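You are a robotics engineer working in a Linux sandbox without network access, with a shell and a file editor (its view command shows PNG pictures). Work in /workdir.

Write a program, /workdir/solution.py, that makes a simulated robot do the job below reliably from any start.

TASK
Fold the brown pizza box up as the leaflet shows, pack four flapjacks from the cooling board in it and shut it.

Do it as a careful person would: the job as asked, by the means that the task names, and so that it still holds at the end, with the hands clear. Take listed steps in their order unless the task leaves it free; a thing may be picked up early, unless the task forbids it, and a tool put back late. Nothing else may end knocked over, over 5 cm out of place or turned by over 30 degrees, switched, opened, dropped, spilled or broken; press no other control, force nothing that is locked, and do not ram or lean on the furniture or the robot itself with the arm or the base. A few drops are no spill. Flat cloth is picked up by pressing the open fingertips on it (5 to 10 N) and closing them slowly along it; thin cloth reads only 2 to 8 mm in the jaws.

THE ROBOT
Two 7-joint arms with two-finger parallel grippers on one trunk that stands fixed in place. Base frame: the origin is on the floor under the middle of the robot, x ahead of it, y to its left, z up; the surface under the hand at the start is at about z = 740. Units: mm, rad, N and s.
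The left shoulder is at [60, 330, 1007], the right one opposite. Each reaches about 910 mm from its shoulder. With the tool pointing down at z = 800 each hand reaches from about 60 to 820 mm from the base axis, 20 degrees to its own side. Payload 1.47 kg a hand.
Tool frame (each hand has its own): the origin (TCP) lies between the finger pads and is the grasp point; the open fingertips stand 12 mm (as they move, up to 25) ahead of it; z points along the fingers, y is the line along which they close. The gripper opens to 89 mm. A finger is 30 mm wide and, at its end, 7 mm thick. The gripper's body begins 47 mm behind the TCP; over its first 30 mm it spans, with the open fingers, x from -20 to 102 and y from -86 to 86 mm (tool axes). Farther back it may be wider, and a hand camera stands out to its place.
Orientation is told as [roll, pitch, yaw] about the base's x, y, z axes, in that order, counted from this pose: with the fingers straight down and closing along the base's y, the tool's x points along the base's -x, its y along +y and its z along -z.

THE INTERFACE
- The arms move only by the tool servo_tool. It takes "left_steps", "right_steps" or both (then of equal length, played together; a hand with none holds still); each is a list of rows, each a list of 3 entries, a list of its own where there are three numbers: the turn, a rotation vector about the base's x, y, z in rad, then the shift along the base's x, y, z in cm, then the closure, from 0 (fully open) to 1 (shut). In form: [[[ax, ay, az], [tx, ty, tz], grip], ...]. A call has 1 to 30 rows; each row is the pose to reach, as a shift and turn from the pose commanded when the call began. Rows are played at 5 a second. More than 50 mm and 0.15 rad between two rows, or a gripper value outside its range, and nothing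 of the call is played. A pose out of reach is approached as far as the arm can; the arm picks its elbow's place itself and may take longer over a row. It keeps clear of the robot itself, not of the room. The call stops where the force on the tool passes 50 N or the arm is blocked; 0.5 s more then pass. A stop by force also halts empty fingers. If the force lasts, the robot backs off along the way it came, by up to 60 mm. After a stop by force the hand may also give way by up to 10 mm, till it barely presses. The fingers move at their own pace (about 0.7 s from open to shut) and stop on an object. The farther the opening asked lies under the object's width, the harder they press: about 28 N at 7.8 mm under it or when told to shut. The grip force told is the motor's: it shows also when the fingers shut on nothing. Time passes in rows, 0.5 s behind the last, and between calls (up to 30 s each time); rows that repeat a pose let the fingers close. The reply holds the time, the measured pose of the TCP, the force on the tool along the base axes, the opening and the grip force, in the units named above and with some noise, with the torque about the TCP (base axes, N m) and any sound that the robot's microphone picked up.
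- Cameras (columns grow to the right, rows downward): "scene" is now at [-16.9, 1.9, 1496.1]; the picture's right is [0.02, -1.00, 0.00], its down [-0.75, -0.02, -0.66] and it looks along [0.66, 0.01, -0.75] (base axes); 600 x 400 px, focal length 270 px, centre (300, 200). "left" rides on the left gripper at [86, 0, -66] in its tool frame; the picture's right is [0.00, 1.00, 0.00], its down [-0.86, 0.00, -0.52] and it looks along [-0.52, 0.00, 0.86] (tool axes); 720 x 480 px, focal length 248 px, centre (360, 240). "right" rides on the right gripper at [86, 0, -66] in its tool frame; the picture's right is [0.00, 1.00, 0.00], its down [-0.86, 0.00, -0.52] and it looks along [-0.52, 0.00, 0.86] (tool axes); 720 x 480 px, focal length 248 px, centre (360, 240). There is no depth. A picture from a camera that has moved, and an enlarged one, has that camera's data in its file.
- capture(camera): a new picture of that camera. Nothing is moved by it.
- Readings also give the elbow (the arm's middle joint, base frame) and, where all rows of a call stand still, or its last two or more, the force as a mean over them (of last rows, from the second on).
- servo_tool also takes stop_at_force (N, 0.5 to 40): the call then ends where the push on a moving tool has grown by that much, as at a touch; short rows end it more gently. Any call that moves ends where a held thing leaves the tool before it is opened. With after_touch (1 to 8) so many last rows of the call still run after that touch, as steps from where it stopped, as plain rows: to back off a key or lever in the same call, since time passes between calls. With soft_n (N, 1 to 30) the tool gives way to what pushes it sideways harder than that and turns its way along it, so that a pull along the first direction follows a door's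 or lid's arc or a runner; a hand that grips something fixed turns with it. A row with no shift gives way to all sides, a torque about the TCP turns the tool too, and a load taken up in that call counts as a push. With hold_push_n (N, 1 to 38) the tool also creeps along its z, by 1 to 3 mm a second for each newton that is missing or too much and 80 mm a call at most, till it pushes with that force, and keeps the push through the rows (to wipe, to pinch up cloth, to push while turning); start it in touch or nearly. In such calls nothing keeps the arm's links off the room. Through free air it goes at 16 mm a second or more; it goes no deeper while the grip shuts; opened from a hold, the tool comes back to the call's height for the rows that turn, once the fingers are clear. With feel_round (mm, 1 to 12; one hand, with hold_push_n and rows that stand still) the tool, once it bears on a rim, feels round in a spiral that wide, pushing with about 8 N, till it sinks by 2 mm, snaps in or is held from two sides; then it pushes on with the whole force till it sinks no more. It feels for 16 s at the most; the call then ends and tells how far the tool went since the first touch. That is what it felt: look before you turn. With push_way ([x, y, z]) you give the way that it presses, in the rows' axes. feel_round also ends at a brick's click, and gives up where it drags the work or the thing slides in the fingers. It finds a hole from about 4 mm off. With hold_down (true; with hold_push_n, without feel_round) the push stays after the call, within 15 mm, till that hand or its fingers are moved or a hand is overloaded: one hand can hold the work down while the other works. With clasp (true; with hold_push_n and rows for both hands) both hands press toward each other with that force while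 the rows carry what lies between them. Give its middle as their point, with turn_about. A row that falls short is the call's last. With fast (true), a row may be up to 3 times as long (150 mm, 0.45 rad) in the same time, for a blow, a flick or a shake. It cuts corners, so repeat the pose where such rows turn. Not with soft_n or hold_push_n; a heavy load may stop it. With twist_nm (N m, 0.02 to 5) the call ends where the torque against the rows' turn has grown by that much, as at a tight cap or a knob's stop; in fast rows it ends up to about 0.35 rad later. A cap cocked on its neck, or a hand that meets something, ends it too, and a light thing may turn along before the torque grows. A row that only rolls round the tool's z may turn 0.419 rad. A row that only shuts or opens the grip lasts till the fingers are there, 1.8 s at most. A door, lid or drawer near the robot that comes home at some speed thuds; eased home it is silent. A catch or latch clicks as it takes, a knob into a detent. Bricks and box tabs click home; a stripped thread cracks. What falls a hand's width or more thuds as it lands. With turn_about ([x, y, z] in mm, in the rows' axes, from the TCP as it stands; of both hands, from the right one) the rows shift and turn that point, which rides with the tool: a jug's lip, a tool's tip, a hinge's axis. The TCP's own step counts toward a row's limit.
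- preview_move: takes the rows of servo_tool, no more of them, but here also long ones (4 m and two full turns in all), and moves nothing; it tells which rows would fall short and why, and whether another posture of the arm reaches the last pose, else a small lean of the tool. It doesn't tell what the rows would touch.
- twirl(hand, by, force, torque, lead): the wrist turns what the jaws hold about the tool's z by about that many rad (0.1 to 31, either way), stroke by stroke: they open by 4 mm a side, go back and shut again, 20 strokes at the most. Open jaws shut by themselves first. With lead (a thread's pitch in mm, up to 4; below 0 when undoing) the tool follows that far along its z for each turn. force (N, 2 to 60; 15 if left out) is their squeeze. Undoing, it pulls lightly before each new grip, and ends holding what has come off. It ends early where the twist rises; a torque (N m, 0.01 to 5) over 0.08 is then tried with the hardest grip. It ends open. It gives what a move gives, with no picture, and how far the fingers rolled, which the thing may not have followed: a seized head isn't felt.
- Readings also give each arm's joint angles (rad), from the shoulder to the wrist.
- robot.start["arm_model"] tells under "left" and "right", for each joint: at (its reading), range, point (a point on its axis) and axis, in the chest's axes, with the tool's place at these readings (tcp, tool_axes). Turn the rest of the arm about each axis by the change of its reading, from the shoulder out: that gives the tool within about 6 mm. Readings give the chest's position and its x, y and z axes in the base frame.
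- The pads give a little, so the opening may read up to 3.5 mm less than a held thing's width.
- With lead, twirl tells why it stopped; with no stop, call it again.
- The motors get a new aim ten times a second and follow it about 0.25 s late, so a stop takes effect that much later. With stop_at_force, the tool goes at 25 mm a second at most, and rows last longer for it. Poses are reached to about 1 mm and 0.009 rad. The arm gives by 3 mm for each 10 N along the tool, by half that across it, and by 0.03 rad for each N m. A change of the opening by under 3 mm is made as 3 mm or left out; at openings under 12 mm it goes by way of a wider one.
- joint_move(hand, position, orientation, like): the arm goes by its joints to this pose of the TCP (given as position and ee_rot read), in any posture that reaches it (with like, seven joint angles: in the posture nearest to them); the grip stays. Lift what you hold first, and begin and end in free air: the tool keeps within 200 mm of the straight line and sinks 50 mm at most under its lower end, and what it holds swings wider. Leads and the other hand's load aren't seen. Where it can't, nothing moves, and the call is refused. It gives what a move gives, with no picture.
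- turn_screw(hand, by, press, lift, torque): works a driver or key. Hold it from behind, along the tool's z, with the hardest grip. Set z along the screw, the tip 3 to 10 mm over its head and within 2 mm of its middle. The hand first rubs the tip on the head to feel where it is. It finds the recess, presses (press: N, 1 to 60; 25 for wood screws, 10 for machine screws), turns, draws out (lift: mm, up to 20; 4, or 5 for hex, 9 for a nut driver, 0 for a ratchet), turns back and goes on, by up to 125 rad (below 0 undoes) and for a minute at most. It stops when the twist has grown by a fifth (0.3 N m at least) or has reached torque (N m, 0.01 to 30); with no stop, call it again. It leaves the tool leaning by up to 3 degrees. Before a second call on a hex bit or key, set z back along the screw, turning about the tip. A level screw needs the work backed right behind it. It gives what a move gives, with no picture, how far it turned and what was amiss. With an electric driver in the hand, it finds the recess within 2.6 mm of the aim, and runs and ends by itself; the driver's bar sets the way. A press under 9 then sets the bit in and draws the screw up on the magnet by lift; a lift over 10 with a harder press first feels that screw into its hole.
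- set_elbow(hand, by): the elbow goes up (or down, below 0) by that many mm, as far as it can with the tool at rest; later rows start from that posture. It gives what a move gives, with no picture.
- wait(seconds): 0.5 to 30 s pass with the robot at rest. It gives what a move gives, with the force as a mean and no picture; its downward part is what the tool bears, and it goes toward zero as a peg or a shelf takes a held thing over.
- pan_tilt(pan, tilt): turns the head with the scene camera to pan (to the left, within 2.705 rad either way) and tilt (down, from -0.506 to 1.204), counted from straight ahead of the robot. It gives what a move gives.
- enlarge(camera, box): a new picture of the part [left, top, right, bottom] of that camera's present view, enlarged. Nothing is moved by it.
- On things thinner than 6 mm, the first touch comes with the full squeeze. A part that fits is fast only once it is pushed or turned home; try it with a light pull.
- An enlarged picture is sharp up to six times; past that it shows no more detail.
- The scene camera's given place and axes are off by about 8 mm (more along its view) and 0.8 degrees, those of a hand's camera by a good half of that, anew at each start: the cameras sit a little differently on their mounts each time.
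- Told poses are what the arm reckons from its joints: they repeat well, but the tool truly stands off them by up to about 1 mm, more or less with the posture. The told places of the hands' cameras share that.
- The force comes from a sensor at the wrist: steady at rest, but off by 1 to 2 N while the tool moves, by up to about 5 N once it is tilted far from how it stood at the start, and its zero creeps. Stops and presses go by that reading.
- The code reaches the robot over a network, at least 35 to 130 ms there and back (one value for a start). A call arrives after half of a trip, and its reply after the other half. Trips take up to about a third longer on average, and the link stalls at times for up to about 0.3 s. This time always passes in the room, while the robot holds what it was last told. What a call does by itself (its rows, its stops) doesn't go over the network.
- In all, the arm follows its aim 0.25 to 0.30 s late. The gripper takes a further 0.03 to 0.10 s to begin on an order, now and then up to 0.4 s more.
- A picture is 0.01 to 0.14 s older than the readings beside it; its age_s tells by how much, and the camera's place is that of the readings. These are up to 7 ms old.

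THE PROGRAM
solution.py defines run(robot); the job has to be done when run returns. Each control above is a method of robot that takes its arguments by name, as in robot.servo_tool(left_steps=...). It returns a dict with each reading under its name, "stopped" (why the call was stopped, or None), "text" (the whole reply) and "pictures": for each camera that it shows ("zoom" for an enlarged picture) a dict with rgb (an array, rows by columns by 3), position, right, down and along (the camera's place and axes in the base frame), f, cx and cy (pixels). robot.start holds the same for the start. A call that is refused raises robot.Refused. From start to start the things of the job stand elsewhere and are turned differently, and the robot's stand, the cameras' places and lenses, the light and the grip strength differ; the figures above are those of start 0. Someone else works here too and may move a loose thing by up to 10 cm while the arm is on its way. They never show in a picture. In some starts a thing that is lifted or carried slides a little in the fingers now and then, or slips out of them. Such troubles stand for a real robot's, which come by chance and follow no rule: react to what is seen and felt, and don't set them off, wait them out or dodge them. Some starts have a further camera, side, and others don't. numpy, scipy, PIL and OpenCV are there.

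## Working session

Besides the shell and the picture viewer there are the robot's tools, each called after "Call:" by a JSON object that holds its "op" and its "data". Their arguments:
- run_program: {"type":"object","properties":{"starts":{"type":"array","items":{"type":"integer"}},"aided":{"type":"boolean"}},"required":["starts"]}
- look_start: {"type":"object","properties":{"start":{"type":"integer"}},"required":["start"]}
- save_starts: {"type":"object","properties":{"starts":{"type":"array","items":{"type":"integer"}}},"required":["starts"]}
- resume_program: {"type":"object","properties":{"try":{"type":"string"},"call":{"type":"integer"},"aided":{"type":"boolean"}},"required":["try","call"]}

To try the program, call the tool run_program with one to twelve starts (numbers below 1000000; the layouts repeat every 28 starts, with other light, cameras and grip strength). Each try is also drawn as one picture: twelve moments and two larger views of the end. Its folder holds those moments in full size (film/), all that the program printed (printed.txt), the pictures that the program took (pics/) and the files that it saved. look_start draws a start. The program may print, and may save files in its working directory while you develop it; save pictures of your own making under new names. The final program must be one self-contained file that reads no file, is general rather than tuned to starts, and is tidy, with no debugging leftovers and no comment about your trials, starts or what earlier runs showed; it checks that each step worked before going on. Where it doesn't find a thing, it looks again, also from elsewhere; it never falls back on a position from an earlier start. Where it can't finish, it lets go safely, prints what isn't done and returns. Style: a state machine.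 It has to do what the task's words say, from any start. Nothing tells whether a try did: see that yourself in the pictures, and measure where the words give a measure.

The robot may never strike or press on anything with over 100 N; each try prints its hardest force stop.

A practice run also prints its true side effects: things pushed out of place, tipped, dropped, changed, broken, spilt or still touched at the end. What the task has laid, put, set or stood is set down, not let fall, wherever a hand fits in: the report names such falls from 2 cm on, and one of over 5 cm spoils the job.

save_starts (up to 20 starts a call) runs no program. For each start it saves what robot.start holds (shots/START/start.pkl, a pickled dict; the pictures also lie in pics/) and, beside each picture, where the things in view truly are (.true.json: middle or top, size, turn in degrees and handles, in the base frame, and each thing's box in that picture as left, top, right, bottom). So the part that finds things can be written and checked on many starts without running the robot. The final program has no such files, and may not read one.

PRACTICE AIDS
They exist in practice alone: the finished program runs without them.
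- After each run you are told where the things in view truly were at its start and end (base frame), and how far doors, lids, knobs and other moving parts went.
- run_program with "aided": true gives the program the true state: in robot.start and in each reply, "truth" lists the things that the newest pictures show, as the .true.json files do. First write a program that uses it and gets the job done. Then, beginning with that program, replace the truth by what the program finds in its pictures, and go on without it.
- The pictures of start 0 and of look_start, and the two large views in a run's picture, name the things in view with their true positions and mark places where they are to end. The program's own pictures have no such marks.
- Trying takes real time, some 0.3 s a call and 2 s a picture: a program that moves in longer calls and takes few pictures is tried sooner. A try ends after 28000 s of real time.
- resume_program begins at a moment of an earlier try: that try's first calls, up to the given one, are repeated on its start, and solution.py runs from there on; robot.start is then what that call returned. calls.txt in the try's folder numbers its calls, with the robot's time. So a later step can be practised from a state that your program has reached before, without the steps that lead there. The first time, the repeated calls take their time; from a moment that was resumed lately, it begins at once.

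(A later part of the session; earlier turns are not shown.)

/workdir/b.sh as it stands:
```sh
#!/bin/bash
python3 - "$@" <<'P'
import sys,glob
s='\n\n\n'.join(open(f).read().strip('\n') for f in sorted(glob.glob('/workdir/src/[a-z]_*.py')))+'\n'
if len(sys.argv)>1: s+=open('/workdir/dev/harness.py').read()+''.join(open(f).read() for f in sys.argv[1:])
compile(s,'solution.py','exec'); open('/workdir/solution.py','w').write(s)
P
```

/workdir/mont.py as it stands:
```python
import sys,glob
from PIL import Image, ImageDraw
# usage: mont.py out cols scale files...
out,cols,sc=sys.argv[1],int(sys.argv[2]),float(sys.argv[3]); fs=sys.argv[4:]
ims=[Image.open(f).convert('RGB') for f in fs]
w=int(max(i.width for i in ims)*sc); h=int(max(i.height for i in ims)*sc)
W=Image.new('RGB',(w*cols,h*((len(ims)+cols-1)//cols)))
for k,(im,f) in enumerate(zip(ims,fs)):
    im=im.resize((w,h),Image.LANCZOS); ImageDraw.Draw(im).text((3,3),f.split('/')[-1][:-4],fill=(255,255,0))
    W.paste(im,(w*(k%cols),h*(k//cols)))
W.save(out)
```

Call:
{"op": "run_program", "data": {"starts": [0,1,5,7,8,12,17,22,24,26], "aided": true}}

```text
start 0: the program crashed; ended at 39 s after 19 calls; force stops 0; side effects: none; picture: runs/060_start0/film.png
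truly, at the start (base frame, mm): brown pizza box middle [599.0, -243.0, 741.0], turned 6.0 degrees; flapjack middle [563.0, 287.0, 759.0], turned -95.0 degrees; brown pizza box inside top [598.0, -241.0, 743.0], turned 6.0 degrees; flapjack middle [717.0, 285.0, 759.0], turned -92.0 degrees; flapjack middle [485.0, 264.0, 759.0], turned -88.0 degrees; flapjack middle [639.0, 262.0, 759.0], turned -85.0 degrees; brown pizza box left back ear middle [483.0, -155.0, 741.0], turned to 0.0 degrees (shut 90.0, open 0.0); brown pizza box left lid wing middle [482.0, -55.0, 741.0], turned to 0.0 degrees (shut 90.0, open 0.0); brown pizza box left side middle [493.0, -255.0, 741.0], turned to -0.0 degrees (shut 90.0, open 0.0); brown pizza box back wall middle [588.0, -143.0, 741.0], turned to -0.0 degrees (shut 90.0, open 0.0); brown pizza box lid middle [577.0, -48.0, 741.0], turned to 0.0 degrees (shut 90.0, open 0.0); brown pizza box left front ear middle [505.0, -356.0, 741.0], turned to -0.0 degrees (shut 90.0, open 0.0); brown pizza box lid flap middle [567.0, 42.0, 741.0], turned to 0.0 degrees (shut 90.0, open 0.0); brown pizza box right back ear middle [692.0, -132.0, 741.0], turned to 0.0 degrees (shut 90.0, open 0.0); brown pizza box front wall middle [610.0, -343.0, 741.0], turned to -0.0 degrees (shut 90.0, open 0.0); brown pizza box right lid wing middle [672.0, -35.0, 741.0], turned to 0.0 degrees (shut 90.0, open 0.0)
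truly, at the end (base frame, mm): brown pizza box middle [599.0, -243.0, 741.0], turned 6.0 degrees; flapjack middle [563.0, 287.0, 759.0], turned -95.0 degrees; brown pizza box inside top [598.0, -241.0, 743.0], turned 6.0 degrees; flapjack middle [717.0, 285.0, 759.0], turned -92.0 degrees; flapjack middle [485.0, 264.0, 759.0], turned -88.0 degrees; flapjack middle [639.0, 262.0, 759.0], turned -85.0 degrees; brown pizza box back wall middle [588.0, -143.0, 741.0], turned to -0.0 degrees (shut 90.0, open 0.0); brown pizza box left back ear middle [483.0, -155.0, 741.0], turned to 0.0 degrees (shut 90.0, open 0.0); brown pizza box left side middle [493.0, -255.0, 741.0], turned to -0.0 degrees (shut 90.0, open 0.0); brown pizza box right back ear middle [692.0, -132.0, 741.0], turned to 0.0 degrees (shut 90.0, open 0.0); brown pizza box right side middle [704.0, -231.0, 741.0], turned to -0.0 degrees (shut 90.0, open 0.0); brown pizza box lid middle [577.0, -48.0, 741.0], turned to 0.0 degrees (shut 90.0, open 0.0); brown pizza box front wall middle [610.0, -343.0, 741.0], turned to -0.0 degrees (shut 90.0, open 0.0); brown pizza box left lid wing middle [482.0, -55.0, 741.0], turned to 0.0 degrees (shut 90.0, open 0.0); brown pizza box right lid wing middle [672.0, -35.0, 741.0], turned to 0.0 degrees (shut 90.0, open 0.0); brown pizza box left front ear middle [505.0, -356.0, 741.0], turned to -0.0 degrees (shut 90.0, open 0.0)
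truly, parts that move: brown pizza box left back ear turns from 90 (shut) to 0 (open) degrees: 0 at the start, 0 to 0 on the way, 0 at the end; brown pizza box left lid wing turns from 90 (shut) to 0 (open) degrees: 0 at the start, 0 to 0 on the way, 0 at the end; brown pizza box left side turns from 90 (shut) to 0 (open) degrees: -0 at the start, -0 to -0 on the way, -0 at the end; brown pizza box back wall turns from 90 (shut) to 0 (open) degrees: -0 at the start, -0 to -0 on the way, -0 at the end; brown pizza box lid turns from 90 (shut) to 0 (open) degrees: 0 at the start, 0 to 0 on the way, 0 at the end; brown pizza box left front ear turns from 90 (shut) to 0 (open) degrees: -0 at the start, -0 to -0 on the way, -0 at the end; brown pizza box lid flap turns from 90 (shut) to 0 (open) degrees: 0 at the start, 0 to 0 on the way, 0 at the end; brown pizza box right back ear turns from 90 (shut) to 0 (open) degrees: 0 at the start, 0 to 0 on the way, 0 at the end
Traceback (most recent call last):
  File "solution.py", line 662, in run
    o = job.survey(); spy.vs(job.box)
  File "solution.py", line 625, in survey
    hand.go(hand.aim.shifted(UP * 120), hand.parked.opened(OPEN))
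    ~~~~~~~^^^^^^^^^^^^^^^^^^^^^^^^^^^^^^^^^^^^^^^^^^^^^^^^^^^^^^
  File "solution.py", line 472, in go
    return self.arms.go({self: poses}, **options)
           ~~~~~~~~~~~~^^^^^^^^^^^^^^^^^^^^^^^^^^
  File "solution.py", line 549, in go
    stopped = self.play({hand: path[first:first + 30] for hand, path in rows.items()}, options)
  File "solution.py", line 578, in play
    raise Trouble(f'the {short[0]} hand does not get there')
<run_path>.Trouble: the left hand does not get there

start 1: the program crashed; ended at 41 s after 19 calls; force stops 0; side effects: none; picture: runs/060_start1/film.png
truly, at the start (base frame, mm): brown pizza box middle [607.0, -231.0, 741.0], turned 143.0 degrees; flapjack middle [776.0, 216.0, 759.0], turned 172.0 degrees; brown pizza box inside top [606.0, -232.0, 743.0], turned 143.0 degrees; flapjack middle [756.0, -15.0, 759.0], turned 167.0 degrees; flapjack middle [747.0, 65.0, 759.0], turned 175.0 degrees; flapjack middle [785.0, 136.0, 759.0], turned 165.0 degrees; brown pizza box right back ear middle [463.0, -248.0, 741.0], turned to 0.0 degrees (shut 90.0, open 0.0); brown pizza box right side middle [523.0, -167.0, 741.0], turned to 0.0 degrees (shut 90.0, open 0.0); brown pizza box right lid wing middle [412.0, -333.0, 741.0], turned to 0.0 degrees (shut 90.0, open 0.0); brown pizza box back wall middle [547.0, -311.0, 741.0], turned to -0.0 degrees (shut 90.0, open 0.0); brown pizza box right front ear middle [585.0, -85.0, 741.0], turned to -0.0 degrees (shut 90.0, open 0.0); brown pizza box lid middle [490.0, -388.0, 741.0], turned to -0.0 degrees (shut 90.0, open 0.0); brown pizza box front wall middle [668.0, -150.0, 741.0], turned to -0.0 degrees (shut 90.0, open 0.0); brown pizza box wall top middle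 [684.0, -128.0, 741.0], turned to -0.0 degrees (shut 90.0, open 0.0); brown pizza box lid flap middle [435.0, -460.0, 741.0], turned to 0.0 degrees (shut 90.0, open 0.0); brown pizza box left back ear middle [632.0, -374.0, 741.0], turned to 0.0 degrees (shut 90.0, open 0.0)
truly, at the end (base frame, mm): brown pizza box middle [607.0, -231.0, 741.0], turned 143.0 degrees; brown pizza box inside top [606.0, -232.0, 743.0], turned 143.0 degrees; flapjack middle [756.0, -15.0, 759.0], turned 167.0 degrees; flapjack middle [747.0, 65.0, 759.0], turned 175.0 degrees; flapjack middle [785.0, 136.0, 759.0], turned 165.0 degrees; brown pizza box back wall middle [547.0, -311.0, 741.0], turned to -0.0 degrees (shut 90.0, open 0.0); brown pizza box right back ear middle [463.0, -248.0, 741.0], turned to 0.0 degrees (shut 90.0, open 0.0); brown pizza box right side middle [523.0, -167.0, 741.0], turned to 0.0 degrees (shut 90.0, open 0.0); brown pizza box left back ear middle [632.0, -374.0, 741.0], turned to 0.0 degrees (shut 90.0, open 0.0); brown pizza box left side middle [692.0, -294.0, 741.0], turned to -0.0 degrees (shut 90.0, open 0.0); brown pizza box lid middle [490.0, -388.0, 741.0], turned to -0.0 degrees (shut 90.0, open 0.0); brown pizza box front wall middle [668.0, -150.0, 741.0], turned to -0.0 degrees (shut 90.0, open 0.0); brown pizza box right lid wing middle [412.0, -333.0, 741.0], turned to 0.0 degrees (shut 90.0, open 0.0); brown pizza box right front ear middle [585.0, -85.0, 741.0], turned to -0.0 degrees (shut 90.0, open 0.0); brown pizza box left lid wing middle [564.0, -447.0, 741.0], turned to 0.0 degrees (shut 90.0, open 0.0); brown pizza box wall top middle [684.0, -128.0, 741.0], turned to -0.0 degrees (shut 90.0, open 0.0)
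truly, parts that move: brown pizza box right back ear turns from 90 (shut) to 0 (open) degrees: 0 at the start, 0 to 0 on the way, 0 at the end; brown pizza box right side turns from 90 (shut) to 0 (open) degrees: 0 at the start, 0 to 0 on the way, 0 at the end; brown pizza box right lid wing turns from 90 (shut) to 0 (open) degrees: 0 at the start, 0 to 0 on the way, 0 at the end; brown pizza box back wall turns from 90 (shut) to 0 (open) degrees: -0 at the start, -0 to -0 on the way, -0 at the end; brown pizza box right front ear turns from 90 (shut) to 0 (open) degrees: -0 at the start, -0 to -0 on the way, -0 at the end; brown pizza box lid turns from 90 (shut) to 0 (open) degrees: -0 at the start, -0 to -0 on the way, -0 at the end; brown pizza box front wall turns from 90 (shut) to 0 (open) degrees: -0 at the start, -0 to -0 on the way, -0 at the end; brown pizza box wall top turns from 90 (shut) to 0 (open) degrees: -0 at the start, -0 to -0 on the way, -0 at the end
Traceback (most recent call last):
  File "solution.py", line 662, in run
    o = job.survey(); spy.vs(job.box)
  File "solution.py", line 625, in survey
    hand.go(hand.aim.shifted(UP * 120), hand.parked.opened(OPEN))
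    ~~~~~~~^^^^^^^^^^^^^^^^^^^^^^^^^^^^^^^^^^^^^^^^^^^^^^^^^^^^^^
  File "solution.py", line 472, in go
    return self.arms.go({self: poses}, **options)
           ~~~~~~~~~~~~^^^^^^^^^^^^^^^^^^^^^^^^^^
  File "solution.py", line 549, in go
    stopped = self.play({hand: path[first:first + 30] for hand, path in rows.items()}, options)
  File "solution.py", line 578, in play
    raise Trouble(f'the {short[0]} hand does not get there')
<run_path>.Trouble: the left hand does not get there

start 5: the program crashed; ended at 39 s after 19 calls; force stops 0; side effects: none; picture: runs/060_start5/film.png
truly, at the start (base frame, mm): brown pizza box middle [623.0, -276.0, 741.0], turned 158.0 degrees; flapjack middle [682.0, 68.0, 759.0], turned -30.0 degrees; brown pizza box inside top [622.0, -277.0, 743.0], turned 158.0 degrees; flapjack middle [785.0, 276.0, 759.0], turned -34.0 degrees; flapjack middle [703.0, 146.0, 759.0], turned -36.0 degrees; flapjack middle [764.0, 198.0, 759.0], turned -26.0 degrees; brown pizza box right side middle [525.0, -235.0, 741.0], turned to 0.0 degrees (shut 90.0, open 0.0); cooling board middle [733.0, 172.0, 745.0], turned -32.0 degrees; brown pizza box right front ear middle [564.0, -141.0, 741.0], turned to -0.0 degrees (shut 90.0, open 0.0); brown pizza box right back ear middle [487.0, -328.0, 741.0], turned to 0.0 degrees (shut 90.0, open 0.0); brown pizza box front wall middle [661.0, -182.0, 741.0], turned to -0.0 degrees (shut 90.0, open 0.0); brown pizza box wall top middle [672.0, -157.0, 741.0], turned to -0.0 degrees (shut 90.0, open 0.0); brown pizza box back wall middle [585.0, -369.0, 741.0], turned to -0.0 degrees (shut 90.0, open 0.0); brown pizza box right lid wing middle [459.0, -424.0, 741.0],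 turned to 0.0 degrees (shut 90.0, open 0.0); brown pizza box inner wall middle [682.0, -132.0, 741.0], turned to 0.0 degrees (shut 90.0, open 0.0); brown pizza box lid middle [548.0, -457.0, 741.0], turned to 0.0 degrees (shut 90.0, open 0.0)
truly, at the end (base frame, mm): brown pizza box middle [623.0, -276.0, 741.0], turned 158.0 degrees; flapjack middle [682.0, 68.0, 759.0], turned -30.0 degrees; brown pizza box inside top [622.0, -277.0, 743.0], turned 158.0 degrees; flapjack middle [785.0, 276.0, 759.0], turned -34.0 degrees; flapjack middle [703.0, 146.0, 759.0], turned -36.0 degrees; flapjack middle [764.0, 198.0, 759.0], turned -26.0 degrees; brown pizza box back wall middle [585.0, -369.0, 741.0], turned to -0.0 degrees (shut 90.0, open 0.0); brown pizza box right back ear middle [487.0, -328.0, 741.0], turned to 0.0 degrees (shut 90.0, open 0.0); brown pizza box right side middle [525.0, -235.0, 741.0], turned to 0.0 degrees (shut 90.0, open 0.0); brown pizza box left back ear middle [682.0, -408.0, 741.0], turned to 0.0 degrees (shut 90.0, open 0.0); brown pizza box lid middle [548.0, -457.0, 741.0], turned to 0.0 degrees (shut 90.0, open 0.0); brown pizza box left side middle [721.0, -316.0, 741.0], turned to -0.0 degrees (shut 90.0, open 0.0); brown pizza box right lid wing middle [459.0, -424.0, 741.0], turned to 0.0 degrees (shut 90.0, open 0.0); brown pizza box front wall middle [661.0, -182.0, 741.0], turned to -0.0 degrees (shut 90.0, open 0.0); brown pizza box left lid wing middle [635.0, -496.0, 741.0], turned to 0.0 degrees (shut 90.0, open 0.0); brown pizza box right front ear middle [564.0, -141.0, 741.0], turned to -0.0 degrees (shut 90.0, open 0.0)
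truly, parts that move: brown pizza box right side turns from 90 (shut) to 0 (open) degrees: 0 at the start, 0 to 0 on the way, 0 at the end; brown pizza box right front ear turns from 90 (shut) to 0 (open) degrees: -0 at the start, -0 to -0 on the way, -0 at the end; brown pizza box right back ear turns from 90 (shut) to 0 (open) degrees: 0 at the start, 0 to 0 on the way, 0 at the end; brown pizza box front wall turns from 90 (shut) to 0 (open) degrees: -0 at the start, -0 to -0 on the way, -0 at the end; brown pizza box wall top turns from 90 (shut) to 0 (open) degrees: -0 at the start, -0 to -0 on the way, -0 at the end; brown pizza box back wall turns from 90 (shut) to 0 (open) degrees: -0 at the start, -0 to -0 on the way, -0 at the end; brown pizza box right lid wing turns from 90 (shut) to 0 (open) degrees: 0 at the start, 0 to 0 on the way, 0 at the end; brown pizza box inner wall turns from 90 (shut) to 0 (open) degrees: 0 at the start, 0 to 0 on the way, 0 at the end
Traceback (most recent call last):
  File "solution.py", line 662, in run
    o = job.survey(); spy.vs(job.box)
  File "solution.py", line 625, in survey
    hand.go(hand.aim.shifted(UP * 120), hand.parked.opened(OPEN))
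    ~~~~~~~^^^^^^^^^^^^^^^^^^^^^^^^^^^^^^^^^^^^^^^^^^^^^^^^^^^^^^
  File "solution.py", line 472, in go
    return self.arms.go({self: poses}, **options)
           ~~~~~~~~~~~~^^^^^^^^^^^^^^^^^^^^^^^^^^
  File "solution.py", line 549, in go
    stopped = self.play({hand: path[first:first + 30] for hand, path in rows.items()}, options)
  File "solution.py", line 578, in play
    raise Trouble(f'the {short[0]} hand does not get there')
<run_path>.Trouble: the left hand does not get there

start 7: the program crashed; ended at 40 s after 19 calls; force stops 0; side effects: none; picture: runs/060_start7/film.png
truly, at the start (base frame, mm): brown pizza box middle [474.0, -252.0, 741.0], turned -137.0 degrees; flapjack middle [606.0, 12.0, 759.0], turned 151.0 degrees; brown pizza box inside top [476.0, -254.0, 743.0], turned -137.0 degrees; flapjack middle [677.0, 148.0, 759.0], turned 149.0 degrees; flapjack middle [691.0, 228.0, 759.0], turned 155.0 degrees; flapjack middle [620.0, 91.0, 759.0], turned 159.0 degrees; brown pizza box right front ear middle [327.0, -249.0, 741.0], turned to -0.0 degrees (shut 90.0, open 0.0); brown pizza box front wall middle [406.0, -178.0, 741.0], turned to -0.0 degrees (shut 90.0, open 0.0); brown pizza box right side middle [397.0, -324.0, 741.0], turned to 0.0 degrees (shut 90.0, open 0.0); brown pizza box wall top middle [388.0, -158.0, 741.0], turned to -0.0 degrees (shut 90.0, open 0.0); brown pizza box inner wall middle [369.0, -138.0, 741.0], turned to 0.0 degrees (shut 90.0, open 0.0); cooling board middle [649.0, 120.0, 745.0], turned 153.0 degrees; brown pizza box right back ear middle [465.0, -398.0, 741.0], turned to 0.0 degrees (shut 90.0, open 0.0); brown pizza box left front ear middle [483.0, -106.0, 741.0],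 turned to -0.0 degrees (shut 90.0, open 0.0); brown pizza box back wall middle [543.0, -326.0, 741.0], turned to -0.0 degrees (shut 90.0, open 0.0); brown pizza box left side middle [552.0, -181.0, 741.0], turned to -0.0 degrees (shut 90.0, open 0.0)
truly, at the end (base frame, mm): brown pizza box middle [474.0, -252.0, 741.0], turned -137.0 degrees; flapjack middle [606.0, 12.0, 759.0], turned 151.0 degrees; brown pizza box inside top [476.0, -254.0, 743.0], turned -137.0 degrees; flapjack middle [677.0, 148.0, 759.0], turned 149.0 degrees; flapjack middle [691.0, 228.0, 759.0], turned 155.0 degrees; flapjack middle [620.0, 91.0, 759.0], turned 159.0 degrees; brown pizza box back wall middle [543.0, -326.0, 741.0], turned to -0.0 degrees (shut 90.0, open 0.0); brown pizza box right side middle [397.0, -324.0, 741.0], turned to 0.0 degrees (shut 90.0, open 0.0); brown pizza box right back ear middle [465.0, -398.0, 741.0], turned to 0.0 degrees (shut 90.0, open 0.0); brown pizza box left side middle [552.0, -181.0, 741.0], turned to -0.0 degrees (shut 90.0, open 0.0); brown pizza box left back ear middle [620.0, -255.0, 741.0], turned to 0.0 degrees (shut 90.0, open 0.0); brown pizza box lid middle [608.0, -397.0, 741.0], turned to 0.0 degrees (shut 90.0, open 0.0); brown pizza box front wall middle [406.0, -178.0, 741.0], turned to -0.0 degrees (shut 90.0, open 0.0); brown pizza box right lid wing middle [540.0, -464.0, 741.0], turned to 0.0 degrees (shut 90.0, open 0.0); brown pizza box wall top middle [388.0, -158.0, 741.0], turned to -0.0 degrees (shut 90.0, open 0.0); brown pizza box right front ear middle [327.0, -249.0, 741.0], turned to -0.0 degrees (shut 90.0, open 0.0)
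truly, parts that move: brown pizza box right front ear turns from 90 (shut) to 0 (open) degrees: -0 at the start, -0 to -0 on the way, -0 at the end; brown pizza box front wall turns from 90 (shut) to 0 (open) degrees: -0 at the start, -0 to -0 on the way, -0 at the end; brown pizza box right side turns from 90 (shut) to 0 (open) degrees: 0 at the start, 0 to 0 on the way, 0 at the end; brown pizza box wall top turns from 90 (shut) to 0 (open) degrees: -0 at the start, -0 to -0 on the way, -0 at the end; brown pizza box inner wall turns from 90 (shut) to 0 (open) degrees: 0 at the start, 0 to 0 on the way, 0 at the end; brown pizza box right back ear turns from 90 (shut) to 0 (open) degrees: 0 at the start, 0 to 0 on the way, 0 at the end; brown pizza box left front ear turns from 90 (shut) to 0 (open) degrees: -0 at the start, -0 to -0 on the way, -0 at the end; brown pizza box back wall turns from 90 (shut) to 0 (open) degrees: -0 at the start, -0 to -0 on the way, -0 at the end
Traceback (most recent call last):
  File "solution.py", line 662, in run
    o = job.survey(); spy.vs(job.box)
  File "solution.py", line 625, in survey
    hand.go(hand.aim.shifted(UP * 120), hand.parked.opened(OPEN))
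    ~~~~~~~^^^^^^^^^^^^^^^^^^^^^^^^^^^^^^^^^^^^^^^^^^^^^^^^^^^^^^
  File "solution.py", line 472, in go
    return self.arms.go({self: poses}, **options)
           ~~~~~~~~~~~~^^^^^^^^^^^^^^^^^^^^^^^^^^
  File "solution.py", line 549, in go
    stopped = self.play({hand: path[first:first + 30] for hand, path in rows.items()}, options)
  File "solution.py", line 578, in play
    raise Trouble(f'the {short[0]} hand does not get there')
<run_path>.Trouble: the left hand does not get there

start 8: the program ran to its end; ended at 46 s after 23 calls; force stops 0; side effects: none; picture: runs/060_start8/film.png
truly, at the start (base frame, mm): brown pizza box middle [567.0, -76.0, 741.0], turned 142.0 degrees; flapjack middle [707.0, 151.0, 759.0], turned -134.0 degrees; brown pizza box inside top [566.0, -78.0, 743.0], turned 142.0 degrees; flapjack middle [594.0, 255.0, 759.0], turned -136.0 degrees; flapjack middle [634.0, 185.0, 759.0], turned -126.0 degrees; flapjack middle [521.0, 289.0, 759.0], turned -130.0 degrees; cooling board middle [614.0, 220.0, 745.0], turned -132.0 degrees; brown pizza box right front ear middle [545.0, 69.0, 741.0], turned to -0.0 degrees (shut 90.0, open 0.0); brown pizza box right back ear middle [422.0, -92.0, 741.0], turned to 0.0 degrees (shut 90.0, open 0.0); brown pizza box right lid wing middle [370.0, -176.0, 741.0], turned to 0.0 degrees (shut 90.0, open 0.0); brown pizza box lid middle [447.0, -232.0, 741.0], turned to 0.0 degrees (shut 90.0, open 0.0); brown pizza box back wall middle [505.0, -156.0, 741.0], turned to -0.0 degrees (shut 90.0, open 0.0); brown pizza box right side middle [483.0, -12.0, 741.0], turned to -0.0 degrees (shut 90.0, open 0.0); brown pizza box lid flap middle [391.0, -304.0, 741.0], turned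 to 0.0 degrees (shut 90.0, open 0.0); brown pizza box inner wall middle [661.0, 47.0, 741.0], turned to 0.0 degrees (shut 90.0, open 0.0); brown pizza box wall top middle [645.0, 25.0, 741.0], turned to -0.0 degrees (shut 90.0, open 0.0)
truly, at the end (base frame, mm): brown pizza box middle [567.0, -76.0, 741.0], turned 142.0 degrees; flapjack middle [707.0, 151.0, 759.0], turned -134.0 degrees; brown pizza box inside top [566.0, -78.0, 743.0], turned 142.0 degrees; flapjack middle [594.0, 255.0, 759.0], turned -136.0 degrees; flapjack middle [634.0, 185.0, 759.0], turned -126.0 degrees; flapjack middle [521.0, 289.0, 759.0], turned -130.0 degrees; cooling board middle [614.0, 220.0, 745.0], turned -132.0 degrees; brown pizza box right front ear middle [545.0, 69.0, 741.0], turned to -0.0 degrees (shut 90.0, open 0.0); brown pizza box inner wall middle [661.0, 47.0, 741.0], turned to 0.0 degrees (shut 90.0, open 0.0); brown pizza box wall top middle [645.0, 25.0, 741.0], turned to -0.0 degrees (shut 90.0, open 0.0); brown pizza box front wall middle [628.0, 3.0, 741.0], turned to -0.0 degrees (shut 90.0, open 0.0); brown pizza box right side middle [483.0, -12.0, 741.0], turned to -0.0 degrees (shut 90.0, open 0.0); brown pizza box left front ear middle [713.0, -60.0, 741.0], turned to -0.0 degrees (shut 90.0, open 0.0); brown pizza box right back ear middle [422.0, -92.0, 741.0], turned to 0.0 degrees (shut 90.0, open 0.0); brown pizza box lid flap middle [391.0, -304.0, 741.0], turned to 0.0 degrees (shut 90.0, open 0.0); brown pizza box left side middle [650.0, -141.0, 741.0], turned to -0.0 degrees (shut 90.0, open 0.0)
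truly, parts that move: brown pizza box right front ear turns from 90 (shut) to 0 (open) degrees: -0 at the start, -0 to -0 on the way, -0 at the end; brown pizza box right back ear turns from 90 (shut) to 0 (open) degrees: 0 at the start, 0 to 0 on the way, 0 at the end; brown pizza box right lid wing turns from 90 (shut) to 0 (open) degrees: 0 at the start, 0 to 0 on the way, 0 at the end; brown pizza box lid turns from 90 (shut) to 0 (open) degrees: 0 at the start, 0 to 0 on the way, 0 at the end; brown pizza box back wall turns from 90 (shut) to 0 (open) degrees: -0 at the start, -0 to -0 on the way, -0 at the end; brown pizza box right side turns from 90 (shut) to 0 (open) degrees: -0 at the start, -0 to -0 on the way, -0 at the end; brown pizza box lid flap turns from 90 (shut) to 0 (open) degrees: 0 at the start, 0 to 0 on the way, 0 at the end; brown pizza box inner wall turns from 90 (shut) to 0 (open) degrees: 0 at the start, 0 to 0 on the way, 0 at the end

start 12: the program ran to its end; ended at 46 s after 23 calls; force stops 0; side effects: none; picture: runs/060_start12/film.png
truly, at the start (base frame, mm): brown pizza box middle [549.0, -170.0, 741.0], turned 101.0 degrees; flapjack middle [576.0, 151.0, 759.0], turned 177.0 degrees; brown pizza box inside top [547.0, -170.0, 743.0], turned 101.0 degrees; flapjack middle [560.0, 383.0, 759.0], turned -179.0 degrees; flapjack middle [581.0, 305.0, 759.0], turned 174.0 degrees; flapjack middle [554.0, 229.0, 759.0], turned -176.0 degrees; brown pizza box right back ear middle [430.0, -86.0, 741.0], turned to 0.0 degrees (shut 90.0, open 0.0); brown pizza box right lid wing middle [335.0, -115.0, 741.0], turned to 0.0 degrees (shut 90.0, open 0.0); brown pizza box back wall middle [450.0,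 -190.0, 741.0], turned to -0.0 degrees (shut 90.0, open 0.0); brown pizza box lid middle [357.0, -208.0, 741.0], turned to -0.0 degrees (shut 90.0, open 0.0); brown pizza box right side middle [528.0, -66.0, 741.0], turned to -0.0 degrees (shut 90.0, open 0.0); brown pizza box lid flap middle [267.0, -226.0, 741.0], turned to -0.0 degrees (shut 90.0, open 0.0); cooling board middle [568.0, 268.0, 745.0], turned 178.0 degrees; brown pizza box left lid wing middle [372.0, -302.0, 741.0], turned to 0.0 degrees (shut 90.0, open 0.0); brown pizza box left back ear middle [471.0, -293.0, 741.0], turned to 0.0 degrees (shut 90.0, open 0.0); brown pizza box right front ear middle [629.0, -46.0, 741.0], turned to -0.0 degrees (shut 90.0, open 0.0)
truly, at the end (base frame, mm): brown pizza box middle [549.0, -170.0, 741.0], turned 101.0 degrees; flapjack middle [576.0, 151.0, 759.0], turned 177.0 degrees; brown pizza box inside top [547.0, -170.0, 743.0], turned 101.0 degrees; flapjack middle [560.0, 383.0, 759.0], turned -179.0 degrees; flapjack middle [581.0, 305.0, 759.0], turned 174.0 degrees; flapjack middle [554.0, 229.0, 759.0], turned -176.0 degrees; cooling board middle [568.0, 268.0, 745.0], turned 178.0 degrees; brown pizza box right front ear middle [629.0, -46.0, 741.0], turned to -0.0 degrees (shut 90.0, open 0.0); brown pizza box right side middle [528.0, -66.0, 741.0], turned to -0.0 degrees (shut 90.0, open 0.0); brown pizza box right back ear middle [430.0, -86.0, 741.0], turned to 0.0 degrees (shut 90.0, open 0.0); brown pizza box left lid wing middle [372.0, -302.0, 741.0], turned to 0.0 degrees (shut 90.0, open 0.0); brown pizza box left back ear middle [471.0, -293.0, 741.0], turned to 0.0 degrees (shut 90.0, open 0.0); brown pizza box front wall middle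 [648.0, -150.0, 741.0], turned to -0.0 degrees (shut 90.0, open 0.0); brown pizza box wall top middle [675.0, -145.0, 741.0], turned to -0.0 degrees (shut 90.0, open 0.0); brown pizza box inner wall middle [701.0, -139.0, 741.0], turned to 0.0 degrees (shut 90.0, open 0.0); brown pizza box right lid wing middle [335.0, -115.0, 741.0], turned to 0.0 degrees (shut 90.0, open 0.0)
truly, parts that move: brown pizza box right back ear turns from 90 (shut) to 0 (open) degrees: 0 at the start, 0 to 0 on the way, 0 at the end; brown pizza box right lid wing turns from 90 (shut) to 0 (open) degrees: 0 at the start, 0 to 0 on the way, 0 at the end; brown pizza box back wall turns from 90 (shut) to 0 (open) degrees: -0 at the start, -0 to -0 on the way, -0 at the end; brown pizza box lid turns from 90 (shut) to 0 (open) degrees: -0 at the start, -0 to -0 on the way, -0 at the end; brown pizza box right side turns from 90 (shut) to 0 (open) degrees: -0 at the start, -0 to -0 on the way, -0 at the end; brown pizza box lid flap turns from 90 (shut) to 0 (open) degrees: -0 at the start, -0 to -0 on the way, -0 at the end; brown pizza box left lid wing turns from 90 (shut) to 0 (open) degrees: 0 at the start, 0 to 0 on the way, 0 at the end; brown pizza box left back ear turns from 90 (shut) to 0 (open) degrees: 0 at the start, 0 to 0 on the way, 0 at the end

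start 17: the program crashed; ended at 38 s after 19 calls; force stops 0; side effects: none; picture: runs/060_start17/film.png
truly, at the start (base frame, mm): brown pizza box middle [653.0, -151.0, 741.0], turned 6.0 degrees; flapjack middle [612.0, 266.0, 759.0], turned -100.0 degrees; brown pizza box inside top [653.0, -149.0, 743.0], turned 6.0 degrees; flapjack middle [763.0, 233.0, 759.0], turned -96.0 degrees; flapjack middle [692.0, 273.0, 759.0], turned -106.0 degrees; flapjack middle [843.0, 240.0, 759.0], turned -104.0 degrees; brown pizza box left side middle [548.0, -161.0, 741.0], turned to -0.0 degrees (shut 90.0, open 0.0); brown pizza box left back ear middle [538.0, -62.0, 741.0], turned to 0.0 degrees (shut 90.0, open 0.0); brown pizza box left front ear middle [558.0, -263.0, 741.0], turned to -0.0 degrees (shut 90.0, open 0.0); brown pizza box left lid wing middle [538.0, 38.0, 741.0], turned to 0.0 degrees (shut 90.0, open 0.0); brown pizza box back wall middle [643.0, -50.0, 741.0], turned to -0.0 degrees (shut 90.0, open 0.0); brown pizza box front wall middle [663.0, -251.0, 741.0], turned to -0.0 degrees (shut 90.0, open 0.0); brown pizza box lid middle [633.0, 45.0, 741.0], turned to 0.0 degrees (shut 90.0, open 0.0); brown pizza box wall top middle [666.0, -278.0, 741.0], turned to -0.0 degrees (shut 90.0, open 0.0); brown pizza box inner wall middle [669.0, -305.0, 741.0], turned to 0.0 degrees (shut 90.0, open 0.0); brown pizza box lid flap middle [624.0, 135.0, 741.0], turned to 0.0 degrees (shut 90.0, open 0.0)
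truly, at the end (base frame, mm): brown pizza box middle [653.0, -151.0, 741.0], turned 6.0 degrees; flapjack middle [612.0, 266.0, 759.0], turned -100.0 degrees; brown pizza box inside top [653.0, -149.0, 743.0], turned 6.0 degrees; flapjack middle [763.0, 233.0, 759.0], turned -96.0 degrees; flapjack middle [692.0, 273.0, 759.0], turned -106.0 degrees; flapjack middle [843.0, 240.0, 759.0], turned -104.0 degrees; brown pizza box back wall middle [643.0, -50.0, 741.0], turned to -0.0 degrees (shut 90.0, open 0.0); brown pizza box left back ear middle [538.0, -62.0, 741.0], turned to 0.0 degrees (shut 90.0, open 0.0); brown pizza box left side middle [548.0, -161.0, 741.0], turned to -0.0 degrees (shut 90.0, open 0.0); brown pizza box lid middle [633.0, 45.0, 741.0], turned to 0.0 degrees (shut 90.0, open 0.0); brown pizza box left lid wing middle [538.0, 38.0, 741.0], turned to 0.0 degrees (shut 90.0, open 0.0); brown pizza box right back ear middle [748.0, -40.0, 741.0], turned to 0.0 degrees (shut 90.0, open 0.0); brown pizza box right side middle [758.0, -140.0, 741.0], turned to -0.0 degrees (shut 90.0, open 0.0); brown pizza box front wall middle [663.0, -251.0, 741.0], turned to -0.0 degrees (shut 90.0, open 0.0); brown pizza box left front ear middle [558.0, -263.0, 741.0], turned to -0.0 degrees (shut 90.0, open 0.0); brown pizza box wall top middle [666.0, -278.0, 741.0], turned to -0.0 degrees (shut 90.0, open 0.0)
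truly, parts that move: brown pizza box left side turns from 90 (shut) to 0 (open) degrees: -0 at the start, -0 to -0 on the way, -0 at the end; brown pizza box left back ear turns from 90 (shut) to 0 (open) degrees: 0 at the start, 0 to 0 on the way, 0 at the end; brown pizza box left front ear turns from 90 (shut) to 0 (open) degrees: -0 at the start, -0 to -0 on the way, -0 at the end; brown pizza box left lid wing turns from 90 (shut) to 0 (open) degrees: 0 at the start, 0 to 0 on the way, 0 at the end; brown pizza box back wall turns from 90 (shut) to 0 (open) degrees: -0 at the start, -0 to -0 on the way, -0 at the end; brown pizza box front wall turns from 90 (shut) to 0 (open) degrees: -0 at the start, -0 to -0 on the way, -0 at the end; brown pizza box lid turns from 90 (shut) to 0 (open) degrees: 0 at the start, 0 to 0 on the way, 0 at the end; brown pizza box wall top turns from 90 (shut) to 0 (open) degrees: -0 at the start, -0 to -0 on the way, -0 at the end
Traceback (most recent call last):
  File "solution.py", line 662, in run
    o = job.survey(); spy.vs(job.box)
  File "solution.py", line 625, in survey
    hand.go(hand.aim.shifted(UP * 120), hand.parked.opened(OPEN))
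    ~~~~~~~^^^^^^^^^^^^^^^^^^^^^^^^^^^^^^^^^^^^^^^^^^^^^^^^^^^^^^
  File "solution.py", line 472, in go
    return self.arms.go({self: poses}, **options)
           ~~~~~~~~~~~~^^^^^^^^^^^^^^^^^^^^^^^^^^
  File "solution.py", line 549, in go
    stopped = self.play({hand: path[first:first + 30] for hand, path in rows.items()}, options)
  File "solution.py", line 578, in play
    raise Trouble(f'the {short[0]} hand does not get there')
<run_path>.Trouble: the left hand does not get there

start 22: the program crashed; ended at 31 s after 13 calls; force stops 0; side effects: none; picture: runs/060_start22/film.png
truly, at the start (base frame, mm): brown pizza box middle [529.0, -339.0, 741.0], turned 158.0 degrees; flapjack middle [640.0, 88.0, 759.0], turned -109.0 degrees; brown pizza box inside top [529.0, -341.0, 743.0], turned 158.0 degrees; flapjack middle [580.0, 142.0, 759.0], turned -119.0 degrees; flapjack middle [500.0, 153.0, 759.0], turned -112.0 degrees; flapjack middle [720.0, 78.0, 759.0], turned -116.0 degrees; brown pizza box right side middle [431.0, -301.0, 741.0], turned to -0.0 degrees (shut 90.0, open 0.0); cooling board middle [609.0, 116.0, 745.0], turned -115.0 degrees; brown pizza box right front ear middle [469.0, -205.0, 741.0], turned to -0.0 degrees (shut 90.0, open 0.0); brown pizza box front wall middle [566.0, -246.0, 741.0], turned to -0.0 degrees (shut 90.0, open 0.0); brown pizza box right back ear middle [394.0, -394.0, 741.0], turned to 0.0 degrees (shut 90.0, open 0.0); brown pizza box wall top middle [576.0, -220.0, 741.0], turned to -0.0 degrees (shut 90.0, open 0.0); brown pizza box back wall middle [492.0, -433.0, 741.0], turned to -0.0 degrees (shut 90.0, open 0.0); brown pizza box inner wall middle [586.0, -195.0, 741.0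], turned to 0.0 degrees (shut 90.0, open 0.0); brown pizza box left side middle [628.0, -378.0, 741.0], turned to -0.0 degrees (shut 90.0, open 0.0); brown pizza box left front ear middle [665.0, -283.0, 741.0], turned to -0.0 degrees (shut 90.0, open 0.0)
truly, at the end (base frame, mm): brown pizza box middle [529.0, -339.0, 741.0], turned 158.0 degrees; flapjack middle [640.0, 88.0, 759.0], turned -109.0 degrees; brown pizza box inside top [529.0, -341.0, 743.0], turned 158.0 degrees; flapjack middle [580.0, 142.0, 759.0], turned -119.0 degrees; flapjack middle [500.0, 153.0, 759.0], turned -112.0 degrees; flapjack middle [720.0, 78.0, 759.0], turned -116.0 degrees; brown pizza box back wall middle [492.0, -433.0, 741.0], turned to -0.0 degrees (shut 90.0, open 0.0); brown pizza box left side middle [628.0, -378.0, 741.0], turned to -0.0 degrees (shut 90.0, open 0.0); brown pizza box left back ear middle [591.0, -471.0, 741.0], turned to 0.0 degrees (shut 90.0, open 0.0); brown pizza box right side middle [431.0, -301.0, 741.0], turned to -0.0 degrees (shut 90.0, open 0.0); brown pizza box front wall middle [566.0, -246.0, 741.0], turned to -0.0 degrees (shut 90.0, open 0.0); brown pizza box right back ear middle [394.0, -394.0, 741.0], turned to 0.0 degrees (shut 90.0, open 0.0); brown pizza box wall top middle [576.0, -220.0, 741.0], turned to -0.0 degrees (shut 90.0, open 0.0); brown pizza box left front ear middle [665.0, -283.0, 741.0], turned to -0.0 degrees (shut 90.0, open 0.0); brown pizza box right lid wing middle [367.0, -490.0, 741.0], turned to 0.0 degrees (shut 90.0, open 0.0); brown pizza box right front ear middle [469.0, -205.0, 741.0], turned to -0.0 degrees (shut 90.0, open 0.0)
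truly, parts that move: brown pizza box right side turns from 90 (shut) to 0 (open) degrees: -0 at the start, -0 to -0 on the way, -0 at the end; brown pizza box right front ear turns from 90 (shut) to 0 (open) degrees: -0 at the start, -0 to -0 on the way, -0 at the end; brown pizza box front wall turns from 90 (shut) to 0 (open) degrees: -0 at the start, -0 to -0 on the way, -0 at the end; brown pizza box right back ear turns from 90 (shut) to 0 (open) degrees: 0 at the start, 0 to 0 on the way, 0 at the end; brown pizza box wall top turns from 90 (shut) to 0 (open) degrees: -0 at the start, -0 to -0 on the way, -0 at the end; brown pizza box back wall turns from 90 (shut) to 0 (open) degrees: -0 at the start, -0 to -0 on the way, -0 at the end; brown pizza box inner wall turns from 90 (shut) to 0 (open) degrees: 0 at the start, 0 to 0 on the way, 0 at the end; brown pizza box left side turns from 90 (shut) to 0 (open) degrees: -0 at the start, -0 to -0 on the way, -0 at the end
Traceback (most recent call last):
  File "solution.py", line 662, in run
    o = job.survey(); spy.vs(job.box)
  File "solution.py", line 623, in survey
    hand.go(*hand.leaning_in([self.over(middle, facing * hand.side, height)]))
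    ~~~~~~~^^^^^^^^^^^^^^^^^^^^^^^^^^^^^^^^^^^^^^^^^^^^^^^^^^^^^^^^^^^^^^^^^^^
  File "solution.py", line 472, in go
    return self.arms.go({self: poses}, **options)
           ~~~~~~~~~~~~^^^^^^^^^^^^^^^^^^^^^^^^^^
  File "solution.py", line 549, in go
    stopped = self.play({hand: path[first:first + 30] for hand, path in rows.items()}, options)
  File "solution.py", line 578, in play
    raise Trouble(f'the {short[0]} hand does not get there')
<run_path>.Trouble: the left hand does not get there

start 24: the program ran to its end; ended at 45 s after 23 calls; force stops 0; side effects: none; picture: runs/060_start24/film.png
truly, at the start (base frame, mm): brown pizza box middle [541.0, -69.0, 741.0], turned 168.0 degrees; flapjack middle [830.0, 349.0, 759.0], turned -75.0 degrees; brown pizza box inside top [540.0, -71.0, 743.0], turned 168.0 degrees; flapjack middle [763.0, 305.0, 759.0], turned -68.0 degrees; flapjack middle [615.0, 262.0, 759.0], turned -71.0 degrees; flapjack middle [682.0, 306.0, 759.0], turned -78.0 degrees; brown pizza box right back ear middle [417.0, -145.0, 741.0], turned to 0.0 degrees (shut 90.0, open 0.0); brown pizza box right side middle [437.0, -47.0, 741.0], turned to -0.0 degrees (shut 90.0, open 0.0); brown pizza box back wall middle [520.0, -168.0, 741.0], turned to -0.0 degrees (shut 90.0, open 0.0); brown pizza box right lid wing middle [406.0, -244.0, 741.0], turned to 0.0 degrees (shut 90.0, open 0.0); brown pizza box lid middle [500.0, -261.0, 741.0], turned to 0.0 degrees (shut 90.0, open 0.0); brown pizza box right front ear middle [459.0, 53.0, 741.0], turned to -0.0 degrees (shut 90.0, open 0.0); brown pizza box front wall middle [562.0, 29.0, 741.0], turned to -0.0 degrees (shut 90.0, open 0.0); brown pizza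 box left back ear middle [623.0, -189.0, 741.0], turned to 0.0 degrees (shut 90.0, open 0.0); brown pizza box left side middle [644.0, -92.0, 741.0], turned to -0.0 degrees (shut 90.0, open 0.0); brown pizza box wall top middle [568.0, 56.0, 741.0], turned to -0.0 degrees (shut 90.0, open 0.0)
truly, at the end (base frame, mm): brown pizza box middle [541.0, -69.0, 741.0], turned 168.0 degrees; flapjack middle [830.0, 349.0, 759.0], turned -75.0 degrees; brown pizza box inside top [540.0, -71.0, 743.0], turned 168.0 degrees; flapjack middle [763.0, 305.0, 759.0], turned -68.0 degrees; flapjack middle [615.0, 262.0, 759.0], turned -71.0 degrees; flapjack middle [682.0, 306.0, 759.0], turned -78.0 degrees; brown pizza box inner wall middle [573.0, 82.0, 741.0], turned to 0.0 degrees (shut 90.0, open 0.0); brown pizza box wall top middle [568.0, 56.0, 741.0], turned to -0.0 degrees (shut 90.0, open 0.0); brown pizza box front wall middle [562.0, 29.0, 741.0], turned to -0.0 degrees (shut 90.0, open 0.0); brown pizza box right front ear middle [459.0, 53.0, 741.0], turned to -0.0 degrees (shut 90.0, open 0.0); brown pizza box left front ear middle [665.0, 9.0, 741.0], turned to -0.0 degrees (shut 90.0, open 0.0); cooling board middle [722.0, 305.0, 745.0], turned -74.0 degrees; brown pizza box right side middle [437.0, -47.0, 741.0], turned to -0.0 degrees (shut 90.0, open 0.0); brown pizza box left side middle [644.0, -92.0, 741.0], turned to -0.0 degrees (shut 90.0, open 0.0); brown pizza box lid flap middle [481.0, -350.0, 741.0], turned to 0.0 degrees (shut 90.0, open 0.0); brown pizza box right lid wing middle [406.0, -244.0, 741.0], turned to 0.0 degrees (shut 90.0, open 0.0)
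truly, parts that move: brown pizza box right back ear turns from 90 (shut) to 0 (open) degrees: 0 at the start, 0 to 0 on the way, 0 at the end; brown pizza box right side turns from 90 (shut) to 0 (open) degrees: -0 at the start, -0 to -0 on the way, -0 at the end; brown pizza box back wall turns from 90 (shut) to 0 (open) degrees: -0 at the start, -0 to -0 on the way, -0 at the end; brown pizza box right lid wing turns from 90 (shut) to 0 (open) degrees: 0 at the start, 0 to 0 on the way, 0 at the end; brown pizza box lid turns from 90 (shut) to 0 (open) degrees: 0 at the start, 0 to 0 on the way, 0 at the end; brown pizza box right front ear turns from 90 (shut) to 0 (open) degrees: -0 at the start, -0 to -0 on the way, -0 at the end; brown pizza box front wall turns from 90 (shut) to 0 (open) degrees: -0 at the start, -0 to -0 on the way, -0 at the end; brown pizza box left back ear turns from 90 (shut) to 0 (open) degrees: 0 at the start, 0 to 0 on the way, 0 at the end

start 26: the program crashed; ended at 37 s after 19 calls; force stops 0; side effects: none; picture: runs/060_start26/film.png
truly, at the start (base frame, mm): brown pizza box middle [531.0, -179.0, 741.0], turned -139.0 degrees; flapjack middle [401.0, 276.0, 759.0], turned 40.0 degrees; brown pizza box inside top [532.0, -180.0, 743.0], turned -139.0 degrees; flapjack middle [571.0, 118.0, 759.0], turned 44.0 degrees; flapjack middle [502.0, 160.0, 759.0], turned 37.0 degrees; flapjack middle [470.0, 234.0, 759.0], turned 47.0 degrees; brown pizza box front wall middle [465.0, -102.0, 741.0], turned to -0.0 degrees (shut 90.0, open 0.0); brown pizza box wall top middle [447.0, -82.0, 741.0], turned to -0.0 degrees (shut 90.0, open 0.0); cooling board middle [486.0, 197.0, 745.0], turned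 41.0 degrees; brown pizza box right front ear middle [384.0, -170.0, 741.0], turned to -0.0 degrees (shut 90.0, open 0.0); brown pizza box inner wall middle [429.0, -61.0, 741.0], turned to 0.0 degrees (shut 90.0, open 0.0); brown pizza box right side middle [451.0, -248.0, 741.0], turned to -0.0 degrees (shut 90.0, open 0.0); brown pizza box left front ear middle [544.0, -32.0, 741.0], turned to -0.0 degrees (shut 90.0, open 0.0); brown pizza box left side middle [611.0, -109.0, 741.0], turned to -0.0 degrees (shut 90.0, open 0.0); brown pizza box back wall middle [597.0, -255.0, 741.0], turned to -0.0 degrees (shut 90.0, open 0.0); brown pizza box right back ear middle [517.0, -323.0, 741.0], turned to 0.0 degrees (shut 90.0, open 0.0)
truly, at the end (base frame, mm): brown pizza box middle [531.0, -179.0, 741.0], turned -139.0 degrees; flapjack middle [401.0, 276.0, 759.0], turned 40.0 degrees; brown pizza box inside top [532.0, -180.0, 743.0], turned -139.0 degrees; flapjack middle [571.0, 118.0, 759.0], turned 44.0 degrees; flapjack middle [502.0, 160.0, 759.0], turned 37.0 degrees; flapjack middle [470.0, 234.0, 759.0], turned 47.0 degrees; brown pizza box right side middle [451.0, -248.0, 741.0], turned to -0.0 degrees (shut 90.0, open 0.0); brown pizza box back wall middle [597.0, -255.0, 741.0], turned to -0.0 degrees (shut 90.0, open 0.0); brown pizza box right back ear middle [517.0, -323.0, 741.0], turned to 0.0 degrees (shut 90.0, open 0.0); brown pizza box front wall middle [465.0, -102.0, 741.0], turned to -0.0 degrees (shut 90.0, open 0.0); brown pizza box right front ear middle [384.0, -170.0, 741.0], turned to -0.0 degrees (shut 90.0, open 0.0); brown pizza box wall top middle [447.0, -82.0, 741.0], turned to -0.0 degrees (shut 90.0, open 0.0); brown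 pizza box left side middle [611.0, -109.0, 741.0], turned to -0.0 degrees (shut 90.0, open 0.0); brown pizza box inner wall middle [429.0, -61.0, 741.0], turned to 0.0 degrees (shut 90.0, open 0.0); brown pizza box left back ear middle [676.0, -185.0, 741.0], turned to 0.0 degrees (shut 90.0, open 0.0); brown pizza box left front ear middle [544.0, -32.0, 741.0], turned to -0.0 degrees (shut 90.0, open 0.0)
truly, parts that move: brown pizza box front wall turns from 90 (shut) to 0 (open) degrees: -0 at the start, -0 to -0 on the way, -0 at the end; brown pizza box wall top turns from 90 (shut) to 0 (open) degrees: -0 at the start, -0 to -0 on the way, -0 at the end; brown pizza box right front ear turns from 90 (shut) to 0 (open) degrees: -0 at the start, -0 to -0 on the way, -0 at the end; brown pizza box inner wall turns from 90 (shut) to 0 (open) degrees: 0 at the start, 0 to 0 on the way, 0 at the end; brown pizza box right side turns from 90 (shut) to 0 (open) degrees: -0 at the start, -0 to -0 on the way, -0 at the end; brown pizza box left front ear turns from 90 (shut) to 0 (open) degrees: -0 at the start, -0 to -0 on the way, -0 at the end; brown pizza box left side turns from 90 (shut) to 0 (open) degrees: -0 at the start, -0 to -0 on the way, -0 at the end; brown pizza box back wall turns from 90 (shut) to 0 (open) degrees: -0 at the start, -0 to -0 on the way, -0 at the end
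Traceback (most recent call last):
  File "solution.py", line 662, in run
    o = job.survey(); spy.vs(job.box)
  File "solution.py", line 625, in survey
    hand.go(hand.aim.shifted(UP * 120), hand.parked.opened(OPEN))
    ~~~~~~~^^^^^^^^^^^^^^^^^^^^^^^^^^^^^^^^^^^^^^^^^^^^^^^^^^^^^^
  File "solution.py", line 472, in go
    return self.arms.go({self: poses}, **options)
           ~~~~~~~~~~~~^^^^^^^^^^^^^^^^^^^^^^^^^^
  File "solution.py", line 549, in go
    stopped = self.play({hand: path[first:first + 30] for hand, path in rows.items()}, options)
  File "solution.py", line 578, in play
    raise Trouble(f'the {short[0]} hand does not get there')
<run_path>.Trouble: the left hand does not get there
```

```bash
cd /workdir
for s in 0 5 8 12 22 24; do echo == $s; cat runs/060_start$s/log.txt; done; cat runs/060_start0/calls.txt | tail -12; python3 mont.py /tmp/m.png 4 0.66 runs/060_start8/pics/*.png runs/060_start22/pics/004*.png runs/060_start1/pics/004*.png
```

```text
== 0
   ! 19 left hand out of reach, approached as far as the arm can: row 2 (row 2: the arm is stretched; short by 10.0 mm and 0.0 rad)
== 5
   ! 19 left hand out of reach, approached as far as the arm can: row 3 (row 3: the arm is stretched; short by 30.0 mm and 0.0 rad)
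== 8
#19 t=42  box (568 -77 141.4) err (0.7 -1.3 -0.6) tilt 0
[(286, 296), (338, 330), (276, 280), (243, 243), (227, 227), (299, 302), (255, 254), (248, 250)] 307.5
[-1.3 -0.7 -0.2 -8.9 -0.2  0.1 -0.3] [ 0.  -0.1 -0.5 -3.1 -0.6 -4.5  1.2] [ 0.5  0.9 -0.7  7.4  4.   3.2  1.3]
Pose(tcp=array([ 369.8,  470.4, 1050.1]), facing=44.89655190815188, lean=array([-0.1,  0.1,  0. ]), width=88.9)
Pose(tcp=array([ 369.8, -469.7, 1050. ]), facing=-45.010914283678055, lean=array([0.2, 0.1, 0. ]), width=88.9)
== 12
#19 t=40  box (550 -171 100.6) err (0.8 -0.7 -0.4) tilt 0
[(246, 312), (272, 337), (269, 291), (168, 170), (181, 184), (266, 270), (169, 178), (251, 256)] 310.5
[ -0.6   0.4  -0.4  -7.4   0.4 -17.9   0.3] [-0.2  0.4 -0.6  2.3  0.6  2.1 -0.9] [-0.5 -0.  -0.9  4.   3.   9.1 -1.8]
Pose(tcp=array([ 370.5,  469.2, 1050.1]), facing=44.89643731651647, lean=array([ 0.2, -0. ,  0. ]), width=88.8)
Pose(tcp=array([ 369.7, -470. , 1050.1]), facing=-44.896523260257354, lean=array([-0.1, -0. ,  0. ]), width=88.8)
== 22
   ! 13 left hand out of reach, approached as far as the arm can: row 20 (row 20: the arm is stretched; short by 10.0 mm and 0.017 rad)
== 24
#19 t=40  box (539 -70 169.1) err (-2.3 -1.2 1.1) tilt 0
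[(241, 267), (278, 285), (231, 247), (248, 247), (144, 151), (177, 186), (253, 261), (184, 185)] 406.5
[ -0.3   1.    0.4  -4.2  12.9 -19.    1.2] [-0.1  0.   0.8 -1.7  5.9  1.  -0.2] [-1.1 -0.1  1.  -4.9 -0.3 -2.1 -2.2]
Pose(tcp=array([ 370. ,  470.1, 1050.1]), facing=45.12573502620421, lean=array([-0.1, -0.1,  0. ]), width=88.8)
Pose(tcp=array([ 370. , -469.7, 1049.6]), facing=-44.78196034912575, lean=array([-0.1, -0.1,  0. ]), width=88.8)
8 18.9 s servo_tool
9 19.0 s capture
10 22.1 s servo_tool
11 22.2 s capture
12 26.9 s servo_tool
13 30.5 s servo_tool
14 30.6 s capture
15 33.9 s servo_tool
16 34.0 s capture
17 37.1 s servo_tool
18 37.2 s capture
19 38.7 s servo_toolTraceback (most recent call last):
  File "/workdir/mont.py", line 5, in <module>
    ims=[Image.open(f).convert('RGB') for f in fs]
         ~~~~~~~~~~^^^
    fp = builtins.open(filename, "rb")
FileNotFoundError: [Errno 2] No such file or directory: 'runs/060_start22/pics/004*.png'
```

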